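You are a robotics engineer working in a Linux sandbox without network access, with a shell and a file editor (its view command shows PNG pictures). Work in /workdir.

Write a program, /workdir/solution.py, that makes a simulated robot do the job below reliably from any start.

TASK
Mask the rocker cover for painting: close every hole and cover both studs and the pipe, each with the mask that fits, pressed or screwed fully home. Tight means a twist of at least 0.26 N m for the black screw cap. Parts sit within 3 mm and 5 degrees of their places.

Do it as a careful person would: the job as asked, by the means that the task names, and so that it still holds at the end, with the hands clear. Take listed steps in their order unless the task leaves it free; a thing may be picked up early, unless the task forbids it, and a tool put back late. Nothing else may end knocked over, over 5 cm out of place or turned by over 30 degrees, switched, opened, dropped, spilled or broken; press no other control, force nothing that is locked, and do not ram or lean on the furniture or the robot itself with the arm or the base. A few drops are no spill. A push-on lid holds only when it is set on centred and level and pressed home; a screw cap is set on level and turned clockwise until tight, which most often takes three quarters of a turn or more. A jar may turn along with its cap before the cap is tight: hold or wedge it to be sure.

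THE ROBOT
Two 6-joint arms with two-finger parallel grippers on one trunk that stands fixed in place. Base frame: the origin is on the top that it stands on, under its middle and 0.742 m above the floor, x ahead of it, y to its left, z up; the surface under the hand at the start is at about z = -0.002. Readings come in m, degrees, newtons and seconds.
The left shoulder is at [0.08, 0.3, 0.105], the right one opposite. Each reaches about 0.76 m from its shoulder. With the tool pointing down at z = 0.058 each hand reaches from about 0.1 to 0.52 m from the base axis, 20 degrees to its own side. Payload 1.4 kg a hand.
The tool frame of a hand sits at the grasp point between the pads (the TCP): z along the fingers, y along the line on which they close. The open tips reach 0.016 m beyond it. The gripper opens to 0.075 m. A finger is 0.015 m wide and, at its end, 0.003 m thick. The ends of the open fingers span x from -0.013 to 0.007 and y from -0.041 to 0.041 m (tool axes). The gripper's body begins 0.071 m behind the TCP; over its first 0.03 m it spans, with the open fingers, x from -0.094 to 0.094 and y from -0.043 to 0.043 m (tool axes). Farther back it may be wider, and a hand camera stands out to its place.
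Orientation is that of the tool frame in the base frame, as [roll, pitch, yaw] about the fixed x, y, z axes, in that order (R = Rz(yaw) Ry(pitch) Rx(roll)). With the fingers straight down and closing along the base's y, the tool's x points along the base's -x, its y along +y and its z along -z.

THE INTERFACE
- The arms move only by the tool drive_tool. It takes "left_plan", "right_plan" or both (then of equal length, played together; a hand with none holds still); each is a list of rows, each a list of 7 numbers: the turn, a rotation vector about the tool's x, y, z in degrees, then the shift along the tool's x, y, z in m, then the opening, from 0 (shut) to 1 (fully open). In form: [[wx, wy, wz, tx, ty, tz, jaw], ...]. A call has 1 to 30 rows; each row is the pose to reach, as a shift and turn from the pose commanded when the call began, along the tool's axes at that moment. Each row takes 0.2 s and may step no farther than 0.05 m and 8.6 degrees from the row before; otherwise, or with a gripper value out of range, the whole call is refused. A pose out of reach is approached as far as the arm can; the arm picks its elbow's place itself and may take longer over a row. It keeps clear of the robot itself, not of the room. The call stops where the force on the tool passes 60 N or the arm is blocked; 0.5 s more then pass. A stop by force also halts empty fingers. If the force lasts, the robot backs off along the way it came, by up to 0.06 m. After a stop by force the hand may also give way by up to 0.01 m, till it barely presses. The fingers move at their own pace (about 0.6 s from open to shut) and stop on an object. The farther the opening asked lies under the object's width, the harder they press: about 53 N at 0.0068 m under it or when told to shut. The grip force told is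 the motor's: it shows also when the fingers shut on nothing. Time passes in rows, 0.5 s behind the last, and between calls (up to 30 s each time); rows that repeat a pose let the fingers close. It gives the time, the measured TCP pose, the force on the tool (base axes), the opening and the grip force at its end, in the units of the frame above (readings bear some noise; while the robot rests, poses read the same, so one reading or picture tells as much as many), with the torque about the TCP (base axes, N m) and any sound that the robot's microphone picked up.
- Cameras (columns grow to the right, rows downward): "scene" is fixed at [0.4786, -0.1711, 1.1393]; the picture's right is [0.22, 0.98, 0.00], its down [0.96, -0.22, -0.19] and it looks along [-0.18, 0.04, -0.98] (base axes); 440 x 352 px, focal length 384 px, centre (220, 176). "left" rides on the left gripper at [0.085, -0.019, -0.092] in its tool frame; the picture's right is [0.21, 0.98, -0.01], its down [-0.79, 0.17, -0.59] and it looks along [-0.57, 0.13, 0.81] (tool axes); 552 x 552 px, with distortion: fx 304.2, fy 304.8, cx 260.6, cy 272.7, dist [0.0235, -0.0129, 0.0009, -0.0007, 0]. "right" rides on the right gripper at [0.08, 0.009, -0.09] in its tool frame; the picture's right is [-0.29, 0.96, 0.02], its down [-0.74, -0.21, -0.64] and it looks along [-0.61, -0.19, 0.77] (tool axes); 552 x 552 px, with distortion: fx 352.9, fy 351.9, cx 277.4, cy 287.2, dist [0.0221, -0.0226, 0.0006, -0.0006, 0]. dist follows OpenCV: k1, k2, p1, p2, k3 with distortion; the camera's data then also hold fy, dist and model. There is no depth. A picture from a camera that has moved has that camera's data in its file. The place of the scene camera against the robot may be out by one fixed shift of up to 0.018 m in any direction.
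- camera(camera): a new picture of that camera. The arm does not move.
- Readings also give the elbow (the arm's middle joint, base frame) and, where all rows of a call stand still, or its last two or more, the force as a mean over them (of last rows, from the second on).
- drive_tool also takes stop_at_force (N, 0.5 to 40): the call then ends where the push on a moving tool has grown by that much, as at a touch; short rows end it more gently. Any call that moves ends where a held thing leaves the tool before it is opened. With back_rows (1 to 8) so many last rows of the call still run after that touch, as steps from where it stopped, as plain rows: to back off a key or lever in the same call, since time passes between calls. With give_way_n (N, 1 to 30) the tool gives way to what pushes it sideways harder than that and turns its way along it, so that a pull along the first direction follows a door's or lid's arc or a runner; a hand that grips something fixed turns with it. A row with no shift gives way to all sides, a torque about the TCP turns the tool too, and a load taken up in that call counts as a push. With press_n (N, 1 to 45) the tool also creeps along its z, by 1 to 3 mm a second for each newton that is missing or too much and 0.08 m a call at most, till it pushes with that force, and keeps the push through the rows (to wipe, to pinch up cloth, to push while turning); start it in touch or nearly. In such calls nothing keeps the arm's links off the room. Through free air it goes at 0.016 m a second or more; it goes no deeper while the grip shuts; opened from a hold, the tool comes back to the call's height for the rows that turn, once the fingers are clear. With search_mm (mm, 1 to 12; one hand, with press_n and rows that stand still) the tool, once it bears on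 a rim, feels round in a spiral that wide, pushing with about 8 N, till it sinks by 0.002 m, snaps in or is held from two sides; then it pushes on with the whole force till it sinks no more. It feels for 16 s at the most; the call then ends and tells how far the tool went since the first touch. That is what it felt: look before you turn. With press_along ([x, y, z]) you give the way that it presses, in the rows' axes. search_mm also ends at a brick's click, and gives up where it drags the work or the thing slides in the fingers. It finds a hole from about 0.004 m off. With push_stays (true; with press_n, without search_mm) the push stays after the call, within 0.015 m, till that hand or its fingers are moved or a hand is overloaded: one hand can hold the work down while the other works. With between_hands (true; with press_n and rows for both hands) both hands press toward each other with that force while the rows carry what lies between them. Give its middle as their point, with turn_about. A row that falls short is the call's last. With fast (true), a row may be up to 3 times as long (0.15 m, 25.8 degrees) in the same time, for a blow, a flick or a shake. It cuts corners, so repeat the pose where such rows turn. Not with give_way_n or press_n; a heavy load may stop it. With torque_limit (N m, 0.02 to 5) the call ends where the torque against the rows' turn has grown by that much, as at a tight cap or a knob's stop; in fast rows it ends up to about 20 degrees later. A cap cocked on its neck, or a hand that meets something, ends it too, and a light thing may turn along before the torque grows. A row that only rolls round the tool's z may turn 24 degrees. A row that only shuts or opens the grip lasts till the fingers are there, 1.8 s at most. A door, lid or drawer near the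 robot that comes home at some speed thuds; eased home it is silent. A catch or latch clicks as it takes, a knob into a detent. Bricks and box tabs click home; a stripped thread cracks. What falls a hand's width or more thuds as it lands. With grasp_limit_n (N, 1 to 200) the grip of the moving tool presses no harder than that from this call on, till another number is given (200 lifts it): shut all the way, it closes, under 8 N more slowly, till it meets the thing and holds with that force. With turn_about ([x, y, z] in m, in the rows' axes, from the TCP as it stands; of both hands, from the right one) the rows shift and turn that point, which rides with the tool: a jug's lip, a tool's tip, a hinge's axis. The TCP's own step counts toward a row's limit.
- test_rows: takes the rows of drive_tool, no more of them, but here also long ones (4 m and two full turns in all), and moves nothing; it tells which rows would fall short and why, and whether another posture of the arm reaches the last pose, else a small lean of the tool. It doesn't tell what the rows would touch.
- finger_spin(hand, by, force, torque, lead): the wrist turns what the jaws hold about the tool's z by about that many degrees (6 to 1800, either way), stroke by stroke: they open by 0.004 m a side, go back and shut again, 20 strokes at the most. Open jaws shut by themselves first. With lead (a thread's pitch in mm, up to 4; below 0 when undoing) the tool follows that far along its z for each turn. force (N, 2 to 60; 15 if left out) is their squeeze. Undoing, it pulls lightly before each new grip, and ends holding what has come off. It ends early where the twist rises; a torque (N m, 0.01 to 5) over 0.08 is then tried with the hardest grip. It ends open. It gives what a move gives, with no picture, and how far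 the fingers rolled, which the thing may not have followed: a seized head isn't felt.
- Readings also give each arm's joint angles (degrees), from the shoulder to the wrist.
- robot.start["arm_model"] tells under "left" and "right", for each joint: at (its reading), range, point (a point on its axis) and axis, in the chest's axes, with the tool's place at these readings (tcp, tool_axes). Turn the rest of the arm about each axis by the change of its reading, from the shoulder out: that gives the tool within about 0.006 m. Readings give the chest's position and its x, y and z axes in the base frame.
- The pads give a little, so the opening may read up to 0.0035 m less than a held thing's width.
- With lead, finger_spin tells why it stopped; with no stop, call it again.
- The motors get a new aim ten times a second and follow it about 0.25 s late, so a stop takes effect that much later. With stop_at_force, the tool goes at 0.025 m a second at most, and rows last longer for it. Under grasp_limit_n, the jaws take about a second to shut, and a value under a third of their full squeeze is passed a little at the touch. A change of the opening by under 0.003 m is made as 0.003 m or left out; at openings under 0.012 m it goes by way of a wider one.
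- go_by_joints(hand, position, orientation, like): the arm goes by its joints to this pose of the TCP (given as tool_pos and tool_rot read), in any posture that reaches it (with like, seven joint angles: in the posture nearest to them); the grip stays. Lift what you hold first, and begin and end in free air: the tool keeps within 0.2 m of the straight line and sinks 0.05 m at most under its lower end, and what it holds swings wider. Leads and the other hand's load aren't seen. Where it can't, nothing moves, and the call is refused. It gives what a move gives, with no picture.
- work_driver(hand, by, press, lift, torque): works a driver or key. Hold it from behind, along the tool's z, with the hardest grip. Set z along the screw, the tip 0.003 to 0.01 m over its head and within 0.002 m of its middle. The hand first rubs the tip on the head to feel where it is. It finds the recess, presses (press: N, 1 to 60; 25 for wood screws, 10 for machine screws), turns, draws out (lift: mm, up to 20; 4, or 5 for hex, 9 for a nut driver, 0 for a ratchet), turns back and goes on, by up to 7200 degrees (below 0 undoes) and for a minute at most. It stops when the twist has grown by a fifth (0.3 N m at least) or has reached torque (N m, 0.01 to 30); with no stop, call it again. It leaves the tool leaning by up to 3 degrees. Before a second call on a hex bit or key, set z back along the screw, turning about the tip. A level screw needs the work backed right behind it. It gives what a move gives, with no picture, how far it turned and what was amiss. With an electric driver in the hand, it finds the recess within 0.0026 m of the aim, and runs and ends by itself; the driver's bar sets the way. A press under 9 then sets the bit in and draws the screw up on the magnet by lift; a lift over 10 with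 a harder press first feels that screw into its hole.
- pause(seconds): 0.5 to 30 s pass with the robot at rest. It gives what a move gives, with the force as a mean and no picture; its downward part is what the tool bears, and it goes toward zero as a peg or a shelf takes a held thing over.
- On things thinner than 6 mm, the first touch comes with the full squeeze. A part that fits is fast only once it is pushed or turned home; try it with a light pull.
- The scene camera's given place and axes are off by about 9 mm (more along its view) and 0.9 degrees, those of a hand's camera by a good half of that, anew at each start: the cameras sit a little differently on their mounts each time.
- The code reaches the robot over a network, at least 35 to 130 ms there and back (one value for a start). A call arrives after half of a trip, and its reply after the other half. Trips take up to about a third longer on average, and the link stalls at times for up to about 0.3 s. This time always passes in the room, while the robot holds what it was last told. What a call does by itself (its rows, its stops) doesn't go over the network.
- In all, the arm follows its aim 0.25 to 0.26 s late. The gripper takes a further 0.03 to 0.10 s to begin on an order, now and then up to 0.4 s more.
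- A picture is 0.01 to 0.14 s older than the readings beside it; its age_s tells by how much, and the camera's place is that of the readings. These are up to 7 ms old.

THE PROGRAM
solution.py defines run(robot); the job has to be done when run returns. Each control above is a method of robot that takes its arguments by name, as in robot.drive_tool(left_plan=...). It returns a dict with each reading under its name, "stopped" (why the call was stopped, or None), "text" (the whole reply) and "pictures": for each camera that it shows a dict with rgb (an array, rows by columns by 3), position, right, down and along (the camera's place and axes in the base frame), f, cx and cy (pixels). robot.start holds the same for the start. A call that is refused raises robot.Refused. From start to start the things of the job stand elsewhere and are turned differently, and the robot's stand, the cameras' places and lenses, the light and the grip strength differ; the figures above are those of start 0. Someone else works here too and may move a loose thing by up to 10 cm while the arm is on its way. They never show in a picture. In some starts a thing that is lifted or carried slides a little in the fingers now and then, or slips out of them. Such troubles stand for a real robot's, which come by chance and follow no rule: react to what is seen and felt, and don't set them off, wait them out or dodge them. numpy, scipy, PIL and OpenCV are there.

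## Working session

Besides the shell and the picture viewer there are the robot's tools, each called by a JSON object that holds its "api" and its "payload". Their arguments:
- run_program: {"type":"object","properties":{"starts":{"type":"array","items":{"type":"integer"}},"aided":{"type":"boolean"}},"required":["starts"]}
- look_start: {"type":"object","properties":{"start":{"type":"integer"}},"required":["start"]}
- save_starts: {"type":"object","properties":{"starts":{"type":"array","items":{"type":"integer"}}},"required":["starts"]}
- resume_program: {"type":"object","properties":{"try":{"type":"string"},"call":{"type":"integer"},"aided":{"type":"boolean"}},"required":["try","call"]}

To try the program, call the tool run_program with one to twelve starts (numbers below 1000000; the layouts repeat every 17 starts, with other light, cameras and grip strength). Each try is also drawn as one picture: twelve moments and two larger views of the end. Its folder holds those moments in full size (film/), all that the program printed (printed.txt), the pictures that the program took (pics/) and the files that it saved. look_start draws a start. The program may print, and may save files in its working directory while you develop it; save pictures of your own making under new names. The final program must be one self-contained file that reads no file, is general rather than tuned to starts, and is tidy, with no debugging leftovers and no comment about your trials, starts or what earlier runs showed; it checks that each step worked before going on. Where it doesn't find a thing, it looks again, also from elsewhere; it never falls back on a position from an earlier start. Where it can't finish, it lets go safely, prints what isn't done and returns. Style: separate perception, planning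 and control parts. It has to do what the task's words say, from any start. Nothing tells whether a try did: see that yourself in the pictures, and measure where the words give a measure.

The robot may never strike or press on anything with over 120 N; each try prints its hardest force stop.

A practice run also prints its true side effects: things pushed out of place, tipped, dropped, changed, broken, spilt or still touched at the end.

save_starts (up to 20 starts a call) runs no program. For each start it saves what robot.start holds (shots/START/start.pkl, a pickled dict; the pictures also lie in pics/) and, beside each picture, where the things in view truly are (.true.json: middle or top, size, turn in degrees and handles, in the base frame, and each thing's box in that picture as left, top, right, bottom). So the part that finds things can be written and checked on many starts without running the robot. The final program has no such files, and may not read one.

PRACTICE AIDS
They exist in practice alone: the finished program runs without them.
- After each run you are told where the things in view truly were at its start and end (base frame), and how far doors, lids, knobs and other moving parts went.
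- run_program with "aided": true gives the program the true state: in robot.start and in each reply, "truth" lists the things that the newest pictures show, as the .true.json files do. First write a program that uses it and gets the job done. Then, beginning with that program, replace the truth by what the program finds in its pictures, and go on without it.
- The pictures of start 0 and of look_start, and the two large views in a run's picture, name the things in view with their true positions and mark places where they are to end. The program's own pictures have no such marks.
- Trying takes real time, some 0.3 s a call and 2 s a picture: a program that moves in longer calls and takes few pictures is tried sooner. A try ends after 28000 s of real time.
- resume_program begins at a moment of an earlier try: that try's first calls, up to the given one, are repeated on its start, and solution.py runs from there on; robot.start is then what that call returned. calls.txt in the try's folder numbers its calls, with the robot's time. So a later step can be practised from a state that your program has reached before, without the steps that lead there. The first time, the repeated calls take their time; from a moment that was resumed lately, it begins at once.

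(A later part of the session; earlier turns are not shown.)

```bash
cd /workdir && cat src/20_views.py src/25_masks.py
```

```text
# ======================================================================================
# Perception: pictures, holes and calibration
# ======================================================================================

def reported_pose(picture):
    u, _, v = np.linalg.svd(np.c_[picture["right"], picture["down"], picture["along"]])
    pose = shift(*picture["position"])
    pose[:3, :3] = u @ v
    return pose


def sample(image, pixels):
    """Image values at a grid of pixel positions."""
    return cv2.remap(image, pixels.astype(np.float32), None, cv2.INTER_CUBIC, borderMode=cv2.BORDER_REPLICATE)


class View:
    """A picture with its lens and its camera's pose in the world."""

    def __init__(self, picture):
        self.rgb = np.ascontiguousarray(picture["rgb"], np.uint8)
        self.size = np.array(self.rgb.shape[1::-1])
        self.focal = np.array([picture["f"], picture.get("fy", picture["f"])], float)
        self.centre = np.array([picture["cx"], picture["cy"]]) - 0.5
        self.distortion = np.array(picture.get("dist", np.zeros(5)), float)
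        self.pose = reported_pose(picture)
        self.hidden = np.zeros(self.rgb.shape[:2], np.uint8)
        self.slack, self.doubt = 1.5 * MM, 3 * MM
        self.grey = np.array([0.05, 0.05, 9.0])

    @property
    def eye(self):
        return self.pose[:3, 3]

    def to_pixels(self, local):
        """Pixels of points given in the camera's frame."""
        depth = np.maximum(local[..., 2], 1e-3)
        x, y = local[..., 0] / depth, local[..., 1] / depth
        k1, k2, p1, p2, k3 = self.distortion
        r = np.minimum(x * x + y * y, 2.0)
        gain = 1 + r * (k1 + r * (k2 + r * k3)) + 2 * np.clip(p1 * y + p2 * x, -0.01, 0.01)
        return np.stack([x * gain + p2 * r, y * gain + p1 * r], -1) * self.focal + self.centre

    def project(self, points):
        return self.to_pixels((points - self.eye) @ self.pose[:3, :3])

    def to_local(self, pixels):
        """Lines of sight in the camera's frame, with a depth of one."""
        flat = (pixels - self.centre) / self.focal
        if flat.size:
            flat = cv2.undistortPoints(flat.reshape(-1, 1, 2), np.eye(3), self.distortion).reshape(pixels.shape)
        return np.concatenate([flat, np.ones(pixels.shape[:-1] + (1,))], -1)

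    def rays(self, pixels):
        return unit(self.to_local(pixels)) @ self.pose[:3, :3].T

    def on_level(self, pixels, height):
        """Where the pixels' lines of sight pass a height."""
        rays = self.rays(pixels)
        return self.eye + rays * ((height - self.eye[2]) / np.minimum(rays[..., 2], -1e-3))[..., None]

    def distances_from(self, point):
        """For each pixel, how far its line of sight passes from a point."""
        grid = np.stack(np.meshgrid(*(np.linspace(1.5, size - 2.5, size // 4) for size in self.size)), -1)
        coarse = norm(self.eye + self.rays(grid) * norm(point - self.eye) - point)
        return cv2.resize(coarse.astype(np.float32), tuple(self.size.tolist()))

    def lines_up(self, point, places):
        """Whether one of the places lies about on the line of sight to a point."""
        return any(norm(np.cross(place - self.eye, unit(point - self.eye))) < 14 * MM for place in places)

    def hide(self, solids, border):
        """Mark the pixels behind these convex solids as telling nothing."""
        for solid in solids:
            hull = cv2.convexHull(np.clip(self.project(solid), -5000, 5000).round().astype(np.int32))
            cv2.fillConvexPoly(self.hidden, hull, 1)
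            cv2.polylines(self.hidden, [hull], True, 1, 2 * border + 1)

    def without(self, solids):
        view = copy.deepcopy(self)
        view.hide(solids, 3)
        return view

    def shows(self, pixels, border=2):
        inside = ((pixels >= border) & (pixels <= self.size - 1 - border)).all(-1)
        index = np.clip(pixels.round(), 0, self.size - 1).astype(int)
        return inside & (self.hidden[index[..., 1], index[..., 0]] == 0)


def ellipse_points(ellipse, count=32):
    """Points round an OpenCV ellipse and their outward normals."""
    centre, axes, angle = ellipse
    ring, rotation = circle(0.5, count), turn("z", angle * DEG)[:2, :2].T
    return ring * axes @ rotation + centre, unit(ring * axes[::-1] @ rotation)


def ellipse_misfit(ellipse, points):
    centre, axes, angle = ellipse
    local = (points - centre) @ turn("z", angle * DEG)[:2, :2] * 2 / axes
    return np.std((norm(local) - 1) * norm(local) / (norm(local * 2 / axes) + 1e-9))


def peak_places(values):
    """Place of each row's maximum, to a fraction of a step."""
    rows, best = np.arange(len(values)), np.clip(values.argmax(1), 1, values.shape[1] - 2)
    before, at, after = (values[rows, best + step] for step in (-1, 0, 1))
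    return best + 0.5 * np.clip((before - after) / np.minimum(before - 2 * at + after, -1e-6), -2, 2)


def trace_rim(grey, ellipse):
    """Quality, ellipse and rim pixels of the dark hole near an ellipse; None if there is none."""
    steps = np.arange(-3, 3.1, 0.5)
    for _ in range(2):
        points, normals = ellipse_points(ellipse)
        profiles = sample(grey, points[:, None] + normals[:, None] * steps[:, None])
        rise = profiles[:, 2:] - profiles[:, :-2]
        rim = points + normals * (steps[1] + 0.5 * peak_places(rise))[:, None]
        ellipse = cv2.fitEllipse(rim.astype(np.float32))
        if not ellipse[1][0] > 1.5:
            return None
    misfit = ellipse_misfit(ellipse, rim)
    inner, outer = np.median(sample(grey, np.array([0.4 * rim + 0.6 * rim.mean(0), rim + 2 * normals])), 1)
    if misfit < 0.25 + 0.004 * ellipse[1][1] and np.percentile(rise.max(1), 10) > 2 and inner < 0.6 * outer:
        return np.median(rise.max(1)) / (misfit + 0.15), ellipse, rim
    return None


def find_rims(view):
    """Rim pixels (holes x 32 x 2) of all that looks like a dark round hole."""
    grey = cv2.GaussianBlur(view.rgb.astype(np.float32).mean(2), (0, 0), 0.7)
    found = []
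    for level in np.geomspace(12, 170, 11):
        for contour in cv2.findContours((grey < level).astype(np.uint8), cv2.RETR_LIST, cv2.CHAIN_APPROX_NONE)[0]:
            if 8 <= len(contour) <= 450 and cv2.contourArea(contour, True) <= 0:
                centre, (short, long), angle = ellipse = cv2.fitEllipse(contour)
                if 1.5 < short and long < 3.5 * short and ellipse_misfit(ellipse, contour[:, 0]) < 0.3 + 0.03 * short:
                    found.append(trace_rim(grey, (centre, (short + 1, long + 1), angle)))
    kept = []
    for _, (centre, (short, _), _), rim in sorted(filter(None, found), key=lambda hole: -hole[0]):
        apart = all(norm(other.mean(0) - centre) > 0.4 * max(short, width) for width, other in kept)
        if apart and view.shows(rim).all():
            kept.append((short, rim))
    return np.array([rim for _, rim in kept]).reshape(-1, 32, 2)


def rims_on_levels(view, rims, holes):
    """Centres (rims x holes x 3) of the rims at each hole's height, and whether their sizes suit."""
    points = view.on_level(rims[:, None], holes[None, :, 2, None])
    middle = points.mean(2)
    flat = (points - middle[:, :, None])[..., :2]
    moments = np.swapaxes(flat, 2, 3) @ flat + 1e-12 * np.eye(2)
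    offset = np.linalg.solve(moments, np.swapaxes(flat, 2, 3) @ (norm(flat) ** 2 / 2)[..., None])[..., 0]
    radii = norm(flat - offset[:, :, None])
    middle[..., :2] += offset
    pixel = norm(middle - view.eye) / view.focal[0]
    suits = np.abs(radii.mean(2) - holes[:, 3]) < 0.2 * holes[:, 3] + 0.3 * pixel
    return middle, suits & (radii.std(2) < 0.1 * holes[:, 3] + 0.2 * pixel) & (pixel < 10 * MM)


def match_pattern(view, rims, holes, gate, stretch):
    """Placings of a hole pattern, best first: pose, and for each hole its rim's index or -1."""
    if len(rims) < 2:
        return []
    centres, suits = rims_on_levels(view, rims, holes)
    rim_of, hole_of = np.nonzero(suits)
    seen, model = centres[suits][:, :2] @ [1, 1j], holes[hole_of, :2] @ [1, 1j]
    placings = {}
    for a, b in itertools.combinations(range(len(seen)), 2):
        if abs(model[b] - model[a]) < 30 * MM:
            continue
        factor = (seen[b] - seen[a]) / (model[b] - model[a])
        if abs(abs(factor) - 1) > stretch:
            continue
        misses = np.abs(seen[a] + factor * (model - model[a]) - seen) / gate
        near = misses < 1
        yaw = np.angle(np.vdot(model[near] - model[near].mean(), seen[near]))
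        origin = seen[near].mean() - np.exp(1j * yaw) * model[near].mean()
        pairing = np.full(len(holes), -1)
        pairing[hole_of[near]] = rim_of[near]
        score = np.sum(1 - 0.5 * misses[near] ** 2)
        if score > placings.get(tuple(pairing), [0])[0]:
            placings[tuple(pairing)] = score, shift(origin.real, origin.imag) @ turn("z", yaw), pairing
    return [placing[1:] for placing in sorted(placings.values(), key=lambda placing: -placing[0])]


def minimise(residuals, start, rounds):
    """Gauss-Newton with soft outlier weights; `residuals` takes a batch of parameter vectors."""
    values, probes = np.array(start, float), 1e-4 * np.eye(len(start) + 1, len(start), -1)
    for _ in range(rounds):
        batch = residuals(values + probes)
        weights = (1 + (batch[0] / 3) ** 2) ** -0.25
        slopes = (batch[1:] - batch[0]) / 1e-4 * weights
        values -= np.linalg.solve(slopes @ slopes.T, slopes @ (batch[0] * weights))
    return values


def hole_misses(cameras, points, sights):
    """Differences between the holes as predicted and as seen, on the plane at unit depth."""
    local = (points - cameras[..., None, :3, 3]) @ cameras[..., :3, :3]
    misses = np.nan_to_num(local[..., :2] / local[..., 2:] - sights)
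    return misses.reshape(misses.shape[:-2] + (-1,))


def sight_holes(view, rims, holes, pairing, spread):
    """Correct the view's pose, known to `spread`, by the holes (in the world) that it shows.

    Returns their lines of sight, with NaN for the holes that are not seen."""
    given, rows = view.pose, np.arange(len(holes))
    correction = np.zeros(6)
    for gate in (4.0, 2.0, 1.5):
        centres = rims_on_levels(view, rims, holes)[0][pairing, rows]
        local = apply(inverse(view.pose), centres)
        sights = np.where(pairing[:, None] < 0, np.nan, local[:, :2] / local[:, 2:])

        def residuals(batch):
            misses = hole_misses(given @ to_pose(batch * spread), holes[:, :3], sights)
            return np.c_[misses * view.focal[0] / PIXEL_NOISE, batch]

        correction = minimise(residuals, correction, 4)
        view.pose = given @ to_pose(correction * spread)
        centres, suits = rims_on_levels(view, rims, holes)
        misses = np.where(suits, norm(view.project(centres) - view.project(holes[:, :3])), np.inf)
        pairing = np.where(misses.min(0) < gate, misses.argmin(0), -1)
    return np.where(pairing[:, None] < 0, np.nan, sights)


def pose_spread(millimetres, degrees):
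    return np.repeat([millimetres * MM, degrees * DEG], 3)


PIXEL_NOISE = 0.3


class ArmModel:
    """Where tool and camera truly are at given joint readings.

    The errors, in units of their spread, are those of the root's pose, the joints' zeros,
    their sag under gravity, their backlash and the camera's mount."""

    USUAL = np.r_[np.zeros(12), np.array([0, 0.05, 0.3, 0.6, 0.6, 0]) * DEG, np.zeros(12)]
    SPREAD = np.r_[np.full(3, 15 * MM), np.array([0.7, 1, 2]) * DEG, np.array([0.5, 1, 1, 3, 2, 2.5]) * DEG,
                   np.array([1, 0.05, 0.2, 0.5, 0.5, 1]) * DEG, np.full(6, 0.15 * DEG), pose_spread(5, 0.8)]

    def __init__(self, root, mount):
        self.root, self.given_mount = root, mount
        self.errors = np.zeros(len(self.SPREAD))

    def split(self, errors):
        values = self.USUAL + self.SPREAD * (self.errors if errors is None else errors)
        return np.split(values, 5, -1)

    def base(self, errors=None):
        return self.root @ to_pose(self.split(errors)[0])

    def mount(self, errors=None):
        return self.given_mount @ to_pose(self.split(errors)[4])

    def true_joints(self, q, lead=0.0, errors=None):
        """`lead` is how far the commanded angles lie beyond the readings."""
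        _, zeros, sag, backlash, _ = self.split(errors)
        return q + zeros + sag * gravity_torques(q) + backlash * np.tanh(lead / 0.003)

    def tool(self, q, lead=0.0, errors=None):
        return self.base(errors) @ forward(self.true_joints(q, lead, errors))

    def joints(self, tool, lead=0.0):
        """Joint readings at which the tool truly has these poses."""
        q = true = solve_joints(inverse(self.base()) @ tool)
        for _ in range(3):
            q = q + true - self.true_joints(q, lead)
        return q


class Calibration:
    """Fits both arms' errors, and the size of the things, to all views of the cover's holes."""

    VIEW_SPREAD = pose_spread(0.3, 0.08)
    SCALE_SPREAD = 0.03

    def __init__(self, models, cover, scale):
        self.models, self.cover, self.scale = models, cover, scale
        self.records = {hand: [] for hand in models}
        self.fingertips = {}

    @property
    def holes(self):
        return np.c_[apply(self.cover, COVER_HOLES[:, :3] * self.scale), COVER_HOLES[:, 3] * self.scale]

    def add_view(self, hand, q, lead, view, sights):
        twists = np.r_[np.zeros((1, 6)), np.diag(self.VIEW_SPREAD)]
        misses = hole_misses(view.pose @ to_pose(twists), self.holes[:, :3], sights)
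        slopes = misses[1:] - misses[0]
        covariance = slopes.T @ slopes + np.eye(sights.size) * (PIXEL_NOISE / view.focal[0]) ** 2
        self.records[hand].append((q, lead, sights, inverse(np.linalg.cholesky(covariance))))

    def arm_residuals(self, hand, errors, scales):
        model, parts = self.models[hand], [errors]
        if self.records[hand]:
            q, lead, sights, whiten = map(np.array, zip(*self.records[hand]))
            cameras = model.tool(q, lead, errors[:, None]) @ model.mount(errors[:, None])
            points = apply(self.cover, COVER_HOLES[:, :3] * scales[:, None, None, None])
            parts.append((whiten @ hole_misses(cameras, points, sights)[..., None]).reshape(len(errors), -1))
        if hand in self.fingertips:
            parts.append(hole_misses(model.mount(errors), *self.fingertips[hand]) / 0.003)
        return np.hstack(parts)

    def fit_all(self):
        def residuals(batch):
            scales = self.scale + self.SCALE_SPREAD * batch[:, 0]
            arms = zip(HANDS, np.split(batch[:, 1:], 2, 1))
            return np.hstack([batch[:, :1]] + [self.arm_residuals(hand, errors, scales) for hand, errors in arms])

        values = minimise(residuals, np.concatenate([[0]] + [self.models[hand].errors for hand in HANDS]), 8)
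        self.scale += self.SCALE_SPREAD * values[0]
        for hand, errors in zip(HANDS, np.split(values[1:], 2)):
            self.models[hand].errors = errors

    def fit_arm(self, hand):
        model = self.models[hand]
< truncated lines 320-459 >
...():
                outer = np.percentile(strength[around], 70)
                contrast = np.percentile(strength[self.blob], 80) - outer
                level = outer + min(0.4 * contrast, 0.6 * (np.median(strength[self.blob]) - outer))
                self.blob = main_blob(near & (strength > level), weights, 4.5 * MM / self.pixel_size)
        self.parts = cv2.connectedComponents(self.blob.astype(np.uint8))[1]
        contrast = max(contrast, 0.05)
        is_faint = ramp(strength, max(outer + 0.15 * contrast, min(level, 0.0)), 0.15 * contrast)
        is_dark = 1 - ramp(self.colours.max(2), 7.0, 1.0)
        self.likeness = np.maximum(ramp(strength, level, 0.5 * contrast), 0.5 * np.maximum(is_faint, is_dark)).astype(np.float32)

    @property
    def area(self):
        return self.blob.sum() * self.pixel_size ** 2

    def differs_from(self, other):
        return np.sum(self.blob ^ other.blob) > 0.15 * np.sum(self.blob | other.blob)

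    def profiles(self, pixels, normals, reach):
        """Steps along the normals, and at each the change of colour and the fall in likeness."""
        steps = np.arange(-reach - 2, reach + 2.1, 0.5)
        lines = pixels[:, None] + normals[:, None] * steps[:, None]
        colours, likeness = sample(self.colours, lines), np.clip(sample(self.likeness, lines), 0, 1)
        shown = self.view.shows(lines)
        counts = shown[:, :-8] & shown[:, 8:] & (np.maximum(likeness[:, :-8], likeness[:, 8:]) > 0.25)
        return steps[4:-4], norm(colours[:, 5:-3] - colours[:, 3:-5]) * counts, (likeness[:, :-8] - likeness[:, 8:]) * counts

    def crossings(self, pixels, normals, is_outer, reach):
        """Where the mask's edges cross these normals, and how sure each crossing is."""
        steps, change, fall = self.profiles(pixels, normals, reach)
        outer = np.clip(fall / 0.45, 0, 1) ** 2 * (1 - 0.5 * (steps / reach) ** 2)
        inner = (np.abs(fall) < 0.7) * np.exp(-0.5 * (steps / min(reach / 2, 2.5)) ** 2)
        merit = change * np.where(is_outer[:, None], outer, inner)
        best = np.arange(len(merit)), merit.argmax(1)
        peak = change * (np.abs(steps - steps[best[1], None]) <= 1)
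        places = np.where(is_outer, peak_places(merit), peak_places(peak))
        sharpness = ramp(change[best] - np.percentile(change, 30, axis=1), 0.3, 0.4) * inner[best]
        sureness = np.where(is_outer, np.clip(2 * fall[best] - 0.4, 0, 1), 0.7 * sharpness * (reach < 7))
        return pixels + normals * (steps[0] + 0.5 * places)[:, None], sureness * self.view.shows(pixels)

    def drawn(self, solids, pose, offset):
        canvas = np.zeros_like(self.view.hidden)
        for solid in solids:
            corners = np.clip(self.view.project(apply(pose, solid)) + offset, -5000, 5000)
            cv2.fillConvexPoly(canvas, cv2.convexHull((8 * corners).round().astype(np.int32)), 1, shift=3)
        return (canvas > 0) & (self.view.hidden == 0)

    def allow_sheen(self, face, pose):
        """Count a flat face as one that may show pale."""
        self.likeness = np.maximum(self.likeness, np.float32(0.5) * self.drawn([face], pose, 0.0))

    def agreement(self, shape, pose, offset):
        """How well the shape at this pose overlaps with what is seen, and how well its edges show."""
        drawn = self.drawn(shape.solids, pose, offset)
        missed = np.isin(self.parts, np.unique(self.parts[drawn])) & self.blob & ~drawn & ~self.drawn(shape.unsure, pose, offset)
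        likeness = self.likeness[drawn]
        overlap = min(np.sum(likeness > 0.3), 2.5 * np.sum(likeness > 0.6)) / max(np.sum(drawn | missed), 1)
        _, pixels, normals, _ = shape.edges(self.view, pose)
        if not len(pixels):
            return 0.0, 0.0
        steps, change, _ = self.profiles(pixels + offset, normals, 3)
        peak = change[:, np.abs(steps) <= 1].max(1)
        support = (peak - change.min(1)) / (change.max(1) + 0.25) - 0.35
        return overlap, np.sum(support * self.view.shows(pixels + offset)) * EDGE_STEP / np.sqrt(self.blob.sum() + 100)


@dataclass
class Fit:
    pose: np.ndarray
    overlap: float
    merit: float

    @property
    def tilt(self):
        return angle_between(self.pose[:3, 2], UP)


def fit_pose(shape, patches, pose, prior):
    """Fit the shape's edges to the patches. `prior` gives further residuals for a batch of poses.

    Each view may be out sideways by its slack, and its outline may lie a little in or out."""
    centre = shift(*np.vstack(shape.solids).mean(0))
    offsets, stride = np.zeros((len(patches), 3)), pose_spread(4, 15)
    for reach in (12, 10, 8, 6, 4, 3, 3, 3):
        pairs = []
        for patch, offset in zip(patches, offsets):
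            points, pixels, normals, is_outer = shape.edges(patch.view, pose)
            if len(points) < 5:
                return Fit(pose, 0.0, 0.0)
            pairs.append((points, normals, is_outer, *patch.crossings(pixels + offset[:2], normals, is_outer, reach)))

        def moved(batch):
            return pose @ centre @ to_pose(batch[..., :6] * stride) @ inverse(centre)

        def residuals(batch):
            poses, shifted = moved(batch), offsets + batch[:, 6:].reshape(len(batch), -1, 3)
            parts = [batch[:, :6], prior(poses)]
            for n, (patch, (points, normals, is_outer, edges, sureness)) in enumerate(zip(patches, pairs)):
                misses = ((patch.view.project(apply(poses, points)) + shifted[:, n, None, :2] - edges) * normals).sum(2)
                misses += shifted[:, n, 2:] * is_outer
                parts.append(misses * sureness / EDGE_NOISE / np.sqrt(1 + (3 * misses[0] / reach) ** 2))
                parts.append(shifted[:, n] * patch.pixel_size / [patch.slack, patch.slack, EDGE_BIAS])
            return np.hstack(parts)

        step = minimise(residuals, np.zeros(6 + offsets.size), 2)
        pose, offsets = moved(step), offsets + step[6:].reshape(-1, 3)
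    overlap, support = np.mean([patch.agreement(shape, pose, offset[:2]) for patch, offset in zip(patches, offsets)], 0)
    return Fit(pose, overlap, overlap + EDGE_WEIGHT * support)


EDGE_STEP = 2.0
EDGE_WEIGHT = 0.15
EDGE_NOISE = 1.5
EDGE_BIAS = 0.25 * MM


def attitudes(is_round):
    step = 8 if is_round else 15
    tilts = [(azimuth, tilt) for tilt in np.linspace(0, np.pi, 1 + 180 // step)
             for azimuth in np.linspace(0, 2 * np.pi, 1 + int(359 / step * np.sin(tilt)), endpoint=False)]
    azimuth, tilt = np.transpose(tilts)[..., None]
    spins = np.arange(0, 360, 360 if is_round else 20) * DEG
    return (turn("z", azimuth) @ turn("y", tilt) @ turn("z", spins - azimuth)).reshape(-1, 4, 4)


def likely_poses(shape, is_round, turns, patches, floor, count=6):
    """Unlike poses on a floor, among these turns, in which the shape's outline suits the patches best."""
    ring, misfit = circle(1, 16), np.zeros(len(turns))
    heights = floor - (turns[:, 2, :3] @ np.vstack(shape.solids).T).min(1)
    for patch in patches:
        contour = np.vstack(cv2.findContours(patch.blob.astype(np.uint8), cv2.RETR_EXTERNAL, cv2.CHAIN_APPROX_NONE)[0])
        rays = patch.view.rays(contour[:, 0].astype(float))
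        sight = unit(rays.mean(0))
        axes = np.linalg.svd(sight[None])[2][1:]
        distance = (floor + 12 * MM - patch.view.eye[2]) / min(sight[2], -0.1)
        seen = (rays @ axes.T @ ring.T * distance + patch.pixel_size / 2).astype(np.float32)
        directions = (ring @ axes @ turns[:, :3, :3]).astype(np.float32)
        extents = np.array([(directions @ solid.T.astype(np.float32)).max(2) for solid in shape.solids])
        offsets = (seen.max(0) - extents.max(0)) @ ring * 2 / len(ring)
        extents += offsets @ ring.T
        gaps = (seen[::1 + len(seen) // 40] - extents[:, :, None]).max(3).min(0)
        misfit += np.minimum(np.abs(gaps), 2.5 * MM).mean(1) + np.abs(seen.max(0) - extents.max(0)).mean(1)
    lines = sight * distance + offsets @ axes
    poses = shift(*(patch.view.eye + lines * ((heights - patch.view.eye[2]) / lines[:, 2])[:, None]).T) @ turns
    chosen = [poses[np.argmin(misfit - turns[:, 2, 2])]]
    for _ in range(count - 1):
        alike = angle_between(turns[:, :3, 2], chosen[-1][:3, 2]) < 20 * DEG
        misfit[alike & (is_round | (angle_between(turns[:, :3, 0], chosen[-1][:3, 0]) < 45 * DEG))] = np.inf
        chosen.append(poses[misfit.argmin()])
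    return chosen


def shape_of(kind, is_sunk=False, squash=np.eye(4)):
    """A mask's shape: a plug may be sunk in a hole, and a cap is hollow and may be squashed."""
    if kind.plug:
        return Shape(kind.head, kind.plug) if is_sunk else Shape(kind.solids)
    bore = np.c_[circle(BORE * kind.width / 2, 24), np.zeros(24)]
    return Shape([apply(squash, solid) for solid in kind.head], lines=[apply(squash, bore)])


BORE = 0.63


def end_merit(kind, patch, pose):
    """Whether the end of a cap that faces the camera is hollow or flat as it should be."""
    facing = unit(patch.view.eye - (pose @ shift(*kind.middle))[:3, 3]) @ pose[:3, 2]
    if kind.plug or abs(facing) < 0.3:
        return 0.0
    rings = [np.c_[circle(share * kind.width, 16), np.full(16, kind.height * (facing > 0))] for share in (0.1, 0.38)]
    inner, outer = np.median(sample(patch.colours, patch.view.project(apply(pose, np.array(rings)))).max(2), 1)
    return -np.sign(facing) * np.clip(0.95 - inner / outer, -0.03, 0.2)


def fit_resting(kind, patches, guesses, floor, is_sunk=False):
    """Fit a mask that rests on a surface at this height, or with its head on the rim of a hole in it."""
    shape, patch = shape_of(kind, is_sunk), patches[-1]
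    points = np.vstack(shape.solids)
    centre = shift(z=(points[:, 2].min() + kind.height) / 2)

    def fit_from(pose):
        fit = fit_pose(shape, patches, pose, lambda poses: (apply(poses, points)[..., 2:].min(1) - floor) / (2.5 * MM))
        fit.merit += sum(end_merit(kind, each, fit.pose) for each in patches) + 0.02 * (fit.pose[2, 2] > 0.8)
        fit.merit -= is_sunk * (0.05 + (fit.pose[2, 2] < 0.6))
        return fit

    turns = attitudes(kind.is_round)
    turns = turns[turns[:, 2, 2] > 0.6] if is_sunk else turns
    guesses = [pose for pose in guesses if abs(apply(pose, points)[:, 2].min() - floor) < 5 * MM]
    fits = [fit_from(pose) for pose in guesses + likely_poses(shape, kind.is_round, turns, patches, floor, 4 if is_sunk else 6)]
    for flip, is_mirrored in () if is_sunk else ((0, True), (np.pi, False), (np.pi, True)):
        pose = best_of(fits).pose @ centre @ turn("x", flip)
        if is_mirrored:
            sight = unit(pose[:3, 3] - patch.view.eye)
            pose[:3, :3] = (np.eye(3) - 2 * np.outer(sight, sight)) @ pose[:3, :3] * [1, -1, 1]
        fits.append(fit_from(pose @ inverse(centre)))
    if kind.is_keyed:
        fits.append(fit_from(best_of(fits).pose @ turn("z", np.pi)))
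    trace("merits", np.array([(100 * fit.merit, np.arccos(fit.pose[2, 2]) / DEG) for fit in fits]).astype(int)) if VERBOSE else 0  # DEV
    return best_of(fits)


def resting_fits(kind, patches, guesses, floor):
    """A fit for each way to rest at this floor: on it, upright in a hole, or leaning deep in a wide hole."""
    fits = [fit_resting(kind, patches, guesses, floor)]
    if kind.plug and floor > 15 * MM:
        fits.append(fit_resting(kind, patches, guesses, floor, True))
        if kind.width < 2 * BOARD_HOLES[0, 3]:
            fits.append(fit_resting(kind, patches, guesses, floor - 12 * MM, True))
            for fit, should_lean in zip(fits, (False, False, True)):
                fit.merit -= 0.15 * ((14 * DEG < fit.tilt < 55 * DEG) != should_lean)
    return fits


def best_of(fits):
    return max(fits, key=lambda fit: fit.merit)


def near_to(expected, frame, spread):
    """Prior that keeps a pose near the expected one; `spread` is in the axes of `frame`."""
    return lambda poses: to_twist(inverse(frame) @ poses @ inverse(expected) @ frame) / spread


def held_shape(kind, held, opening, is_sunk=False):
    share = min((opening + 1.5 * MM) / kind.width, 1)
    return shape_of(kind, is_sunk, inverse(held) @ np.diag([1, share, 1, 1]) @ held)


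def fit_held(kind, view, tool, held, opening, is_pushed=False):
    """Fit a mask that was last known to sit at `held` in the tool frame.

    It seldom turns in the fingers, so a fit that has it turned must be clearly the better.
    A plug is gripped too hard for a push to turn it."""
    shape, pad, expected = held_shape(kind, held, opening, is_pushed), tool @ shift(*PAD_MIDDLE), tool @ held
    patch = Patch(view, kind, apply(expected, kind.middle[None])[0], 6 * MM)
    patch.allow_sheen(kind.points[kind.points[:, 2] == kind.height], expected)
    fits = [fit_pose(shape, [patch], expected, near_to(expected, pad, PUSHED if is_pushed else GRIPPED))]
    angles = np.array([0, -18, 18, -36, 36, -60, 60]) * DEG
    for angle in angles[:0 if is_pushed and kind.plug else 3 if fits[0].merit > 1.25 else None]:
        slipped = turned_about(expected, pad[:3, 3], pad[:3, 1] * angle)
        fits.append(fit_pose(shape, [patch], slipped, near_to(slipped, pad, SLIPPED)))
        fits[-1].merit -= 0.05 + 0.2 * angle_between(fits[-1].pose[:3, 2], expected[:3, 2])
    fit = best_of(fits)
    trace("merits", np.array([(100 * fit.merit, np.arccos(fit.pose[2, 2]) / DEG) for fit in fits]).astype(int)) if VERBOSE else 0  # DEV
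    trace("held", kind, shape, fit, [patch], near_to(expected, pad, pose_spread(1, 1))(fit.pose))  # DEV
    return fit


# How far a mask may have moved in the fingers, along and about the tool's axes.
GRIPPED = pose_spread(1, 1) * [1.2, 0.7, 1.2, 2, 2.5, 2]
PUSHED = pose_spread(1, 1) * [0.4, 0.4, 4, 1, 1.5, 1]
SLIPPED = pose_spread(1, 1) * [4, 0.7, 4, 2, 6, 2]


def fit_seated(kind, view, home):
    """Fit a mask that sits in its seat, whether it is down or not."""
    shape = shape_of(kind, True)
    patch = Patch(view, kind, apply(home, np.vstack(kind.head)).mean(0) + 4 * MM * UP, 8 * MM)
    mouth, spread = home @ shift(z=kind.depth), pose_spread(1, 1) * [0.3, 0.3, 8, 4, 4, 3]
    starts = [shift(z=share * kind.depth) @ home for share in (0.0, 0.5)]
    fit = best_of([fit_pose(shape, [patch], start, near_to(home, mouth, spread)) for start in starts])
    if fit.overlap < 0.9 and not kind.is_screwed:
        for axis in circle(25 * DEG, 6):
            cocked = turned_about(starts[1], mouth[:3, 3], np.r_[axis, 0])
            other = fit_pose(shape, [patch], cocked, near_to(cocked, mouth, 2 * spread))
            fit = best_of([fit, replace(other, merit=other.merit - 0.08)])
    trace("seated", kind, shape, fit, [patch], (fit.pose - home)[:3, 3] / MM)  # DEV
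    return fit


def nearest_alike(kind, pose, reference):
    """The pose that looks the same as this one and is turned least against the reference."""
    spins = [0] if kind.is_keyed else np.arange(0, 360, 1 if kind.is_round else 180)
    poses = pose @ turn("z", np.array(spins) * DEG)
    return poses[(poses[:, :3, :3] * reference[:3, :3]).sum((1, 2)).argmax()]
```

```bash
cd /workdir && sed -n 316,338p src/20_views.py; sed -n 1,122p src/25_masks.py
```

```text
            self.models[hand].errors = errors

    def fit_arm(self, hand):
        model = self.models[hand]
        model.errors = minimise(lambda batch: self.arm_residuals(hand, batch, np.array([self.scale])), model.errors, 3)


def find_fingertips(views, expected):
    """Pixels of the two fingertips, from views in which only the background differs."""
    grey = np.percentile([view.rgb.mean(2) / np.median(view.rgb[:150].mean(2)) for view in views], 60, axis=0)
    dark = cv2.GaussianBlur(grey, (0, 0), 0.7) < 0.68
    labels = cv2.connectedComponents(dark.astype(np.uint8))[1]
    pixels = np.argwhere(dark & (np.bincount(labels.ravel())[labels] > 3000))[:, ::-1].astype(float)
    tips = []
    for tip, behind in expected:
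        near = pixels[norm(pixels - tip) < 70]
        if len(near) < 50:
            return None
        reach = near @ unit(tip - behind)
        tips.append(near[reach > reach.max() - 1.5].mean(0))
    return np.array(tips)


# ======================================================================================
# Perception: the masks
# ======================================================================================

def colour_values(view):
    """Redness, yellowness and brightness of each pixel; shade hardly changes the first two."""
    logs = np.log(cv2.GaussianBlur(view.rgb.astype(np.float32), (0, 0), 0.8) + 25)
    return np.dstack([logs[..., 0] - logs[..., 1], logs[..., 1] - logs[..., 2], logs[..., 1]])


def tint(values, colour, grey):
    """How far colours lie inside (positive) or outside those of a mask; `grey` is the cover's."""
    red, yellow, light = np.moveaxis(values, -1, 0)
    if colour == "yellow":
        return np.minimum(yellow - 0.5 * red - 0.4, 4 * (0.35 - np.abs(red - 0.13)))
    if colour == "warm":
        return red - 0.42
    if colour == "green":
        return np.minimum(0.2 * yellow - red - 0.13, 2 * yellow - 0.1)
    if colour == "blue":
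        return np.minimum(-red - yellow - 0.4, -3 * yellow - 0.3)
    warmth = red + yellow - float(grey[0] + grey[1])
    return np.minimum(0.25 - 2 * np.abs(warmth + 0.03), float(grey[2]) - light - 0.3)


def disc(diameter):
    return cv2.getStructuringElement(cv2.MORPH_ELLIPSE, (int(diameter) | 1,) * 2)


def main_blob(marked, weights, gap):
    """The group of marked pixels that weighs most; parts less than `gap` apart belong together."""
    marked = cv2.morphologyEx(marked.astype(np.uint8), cv2.MORPH_OPEN, np.ones((3, 3)))
    labels = cv2.connectedComponents(cv2.dilate(marked, disc(gap)))[1] * marked
    return labels == 1 + np.bincount(labels.ravel(), weights.ravel(), 2)[1:].argmax()


def ramp(values, middle, width):
    return np.clip(0.5 + (values - middle) / width, 0, 1)


class Shape:
    """Convex solids as a camera sees them. The `unsure` ones may be hidden in a hole."""

    def __init__(self, solids, unsure=(), lines=()):
        self.solids, self.unsure = list(solids), list(unsure)
        self.planes, segments = [], [np.stack([line, np.roll(line, 1, 0)], 1) for line in lines]
        for solid in self.solids:
            hull = ConvexHull(solid)
            normals = hull.equations[:, :3]
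            self.planes.append(np.unique(hull.equations.round(6), axis=0))
            is_sharp = angle_between(normals[:, None], normals[hull.neighbors]) > 25 * DEG
            face, corner = np.nonzero(is_sharp & (hull.neighbors > np.arange(len(normals))[:, None]))
            segments.append(solid[hull.simplices[face[:, None], (corner[:, None] + [1, 2]) % 3]])
        self.creases = np.vstack(segments)

    def is_visible(self, points, eye):
        visible = np.ones(len(points), bool)
        for planes in self.planes:
            outside, slope = points @ planes[:, :3].T + planes[:, 3] + 0.1 * MM, (eye - points) @ planes[:, :3].T
            crossing = -outside / (slope + 1e-12)
            visible &= np.where(slope < 0, crossing, 0).max(1) > np.where(slope < 0, 1, crossing).min(1)
        return visible

    def edges(self, view, pose):
        """Points on the visible edges, their pixels and normals, and which are on the outline."""
        hulls, segments = [], []
        for solid in self.solids + self.unsure:
            pixels = view.project(apply(pose, solid))
            order = cv2.convexHull(pixels.astype(np.float32), returnPoints=False)[:, 0]
            hulls.append((pixels[order], unit(pixels[np.roll(order, -1)] - pixels[order])[:, ::-1] * [1, -1]))
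            segments.append(solid[np.c_[order, np.roll(order, -1)]])
        segments[len(self.solids):] = [self.creases]
        owners = np.repeat([*range(len(self.solids)), -1], [len(group) for group in segments])
        segments = np.vstack(segments)
        spans = np.diff(view.project(apply(pose, segments)), axis=1)[:, 0]
        run = np.r_[0, np.cumsum(norm(spans) + 1e-6)]
        places = np.arange(0, run[-1] - 0.1, max(EDGE_STEP, run[-1] / 1500))
        index, share = np.divmod(np.interp(places, run, np.arange(len(run))), 1)
        index = index.astype(int)
        points = segments[index, 0] + share[:, None] * (segments[index, 1] - segments[index, 0])
        pixels, normals, owners = view.project(apply(pose, points)), unit(spans[index])[:, ::-1] * [1, -1], owners[index]
        beyond = np.array([((pixels[:, None] - corners) * sides).sum(2).max(1) for corners, sides in hulls])
        is_own = owners == np.arange(len(hulls))[:, None]
        is_outer = (is_own | (beyond > 1)).all(0) & (owners >= 0)
        is_inner = (beyond < -1).any(0) & (is_own | (np.abs(beyond) > 0.5)).all(0)
        is_inner[is_inner] = self.is_visible(points[is_inner], apply(inverse(pose), view.eye[None]))
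        return [values[is_outer | is_inner] for values in (points, pixels, normals, is_outer)]


class Patch:
    """What one view shows of a mask that lies within `reach` of a point.

    Its likeness is 1 where the mask's colour shows, and 0.5 where shade or sheen may hide it."""

    def __init__(self, view, kind, point, reach, share=None):
        """`share` fixes the threshold between surround and mask; without it, it adapts to the mask's border."""
        self.view, self.slack = view, view.slack
        self.pixel_size = norm(point - view.eye) / view.focal[0]
        self.colours = cv2.GaussianBlur(np.sqrt(view.rgb + np.float32(10)), (0, 0), 0.7)
        shown, away, values = view.hidden == 0, view.distances_from(point), colour_values(view)
        near, weights = shown & (away < 1.2 * kind.radius + reach), np.exp(-(away / (kind.radius + reach)) ** 2)
        strength = tint(values, kind.colour, view.grey)
        if share and kind.colour == "black":
            strength = np.minimum(strength, 0.05) - 0.8 * values[..., 2]
        core = np.argsort(np.where(near, -strength * weights, np.inf), axis=None)[:1 + int(0.2 * kind.area / self.pixel_size ** 2)]
        if kind.colour != "black":
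            hue = unit(np.median(values.reshape(-1, 3)[core, :2], 0))
            strength -= 1.5 * np.maximum(np.abs(values[..., :2] @ [-hue[1], hue[0]]) - 0.15, 0) * (strength > 0) * np.minimum(2 * strength, 1)
            strength = np.maximum(strength, float(tint(np.zeros(3), kind.colour, view.grey)) - 0.15)
        outer = np.median(strength[near]) if near.any() else 0.0
        contrast = strength.ravel()[core].mean() - outer
        least = 0.0 if kind.colour == "yellow" else -0.3 * (outer + contrast)
        level = max(outer + (0.3 if kind.colour == "warm" else 0.45) * contrast, least)
        if share:
            level, contrast = outer + share * contrast, 2 * min(share, 1 - share) * contrast
            outer = level - contrast / 2
        self.blob = main_blob(near & (strength > level), weights, 4.5 * MM / self.pixel_size)
        for _ in range(0 if share else 3):
            gap = cv2.distanceTransform((~self.blob).astype(np.uint8), cv2.DIST_L2, 3)
            around = shown & (gap > 3) & (gap < 12) & (strength < level)
            if around.any():
                outer = np.percentile(strength[around], 70)
```

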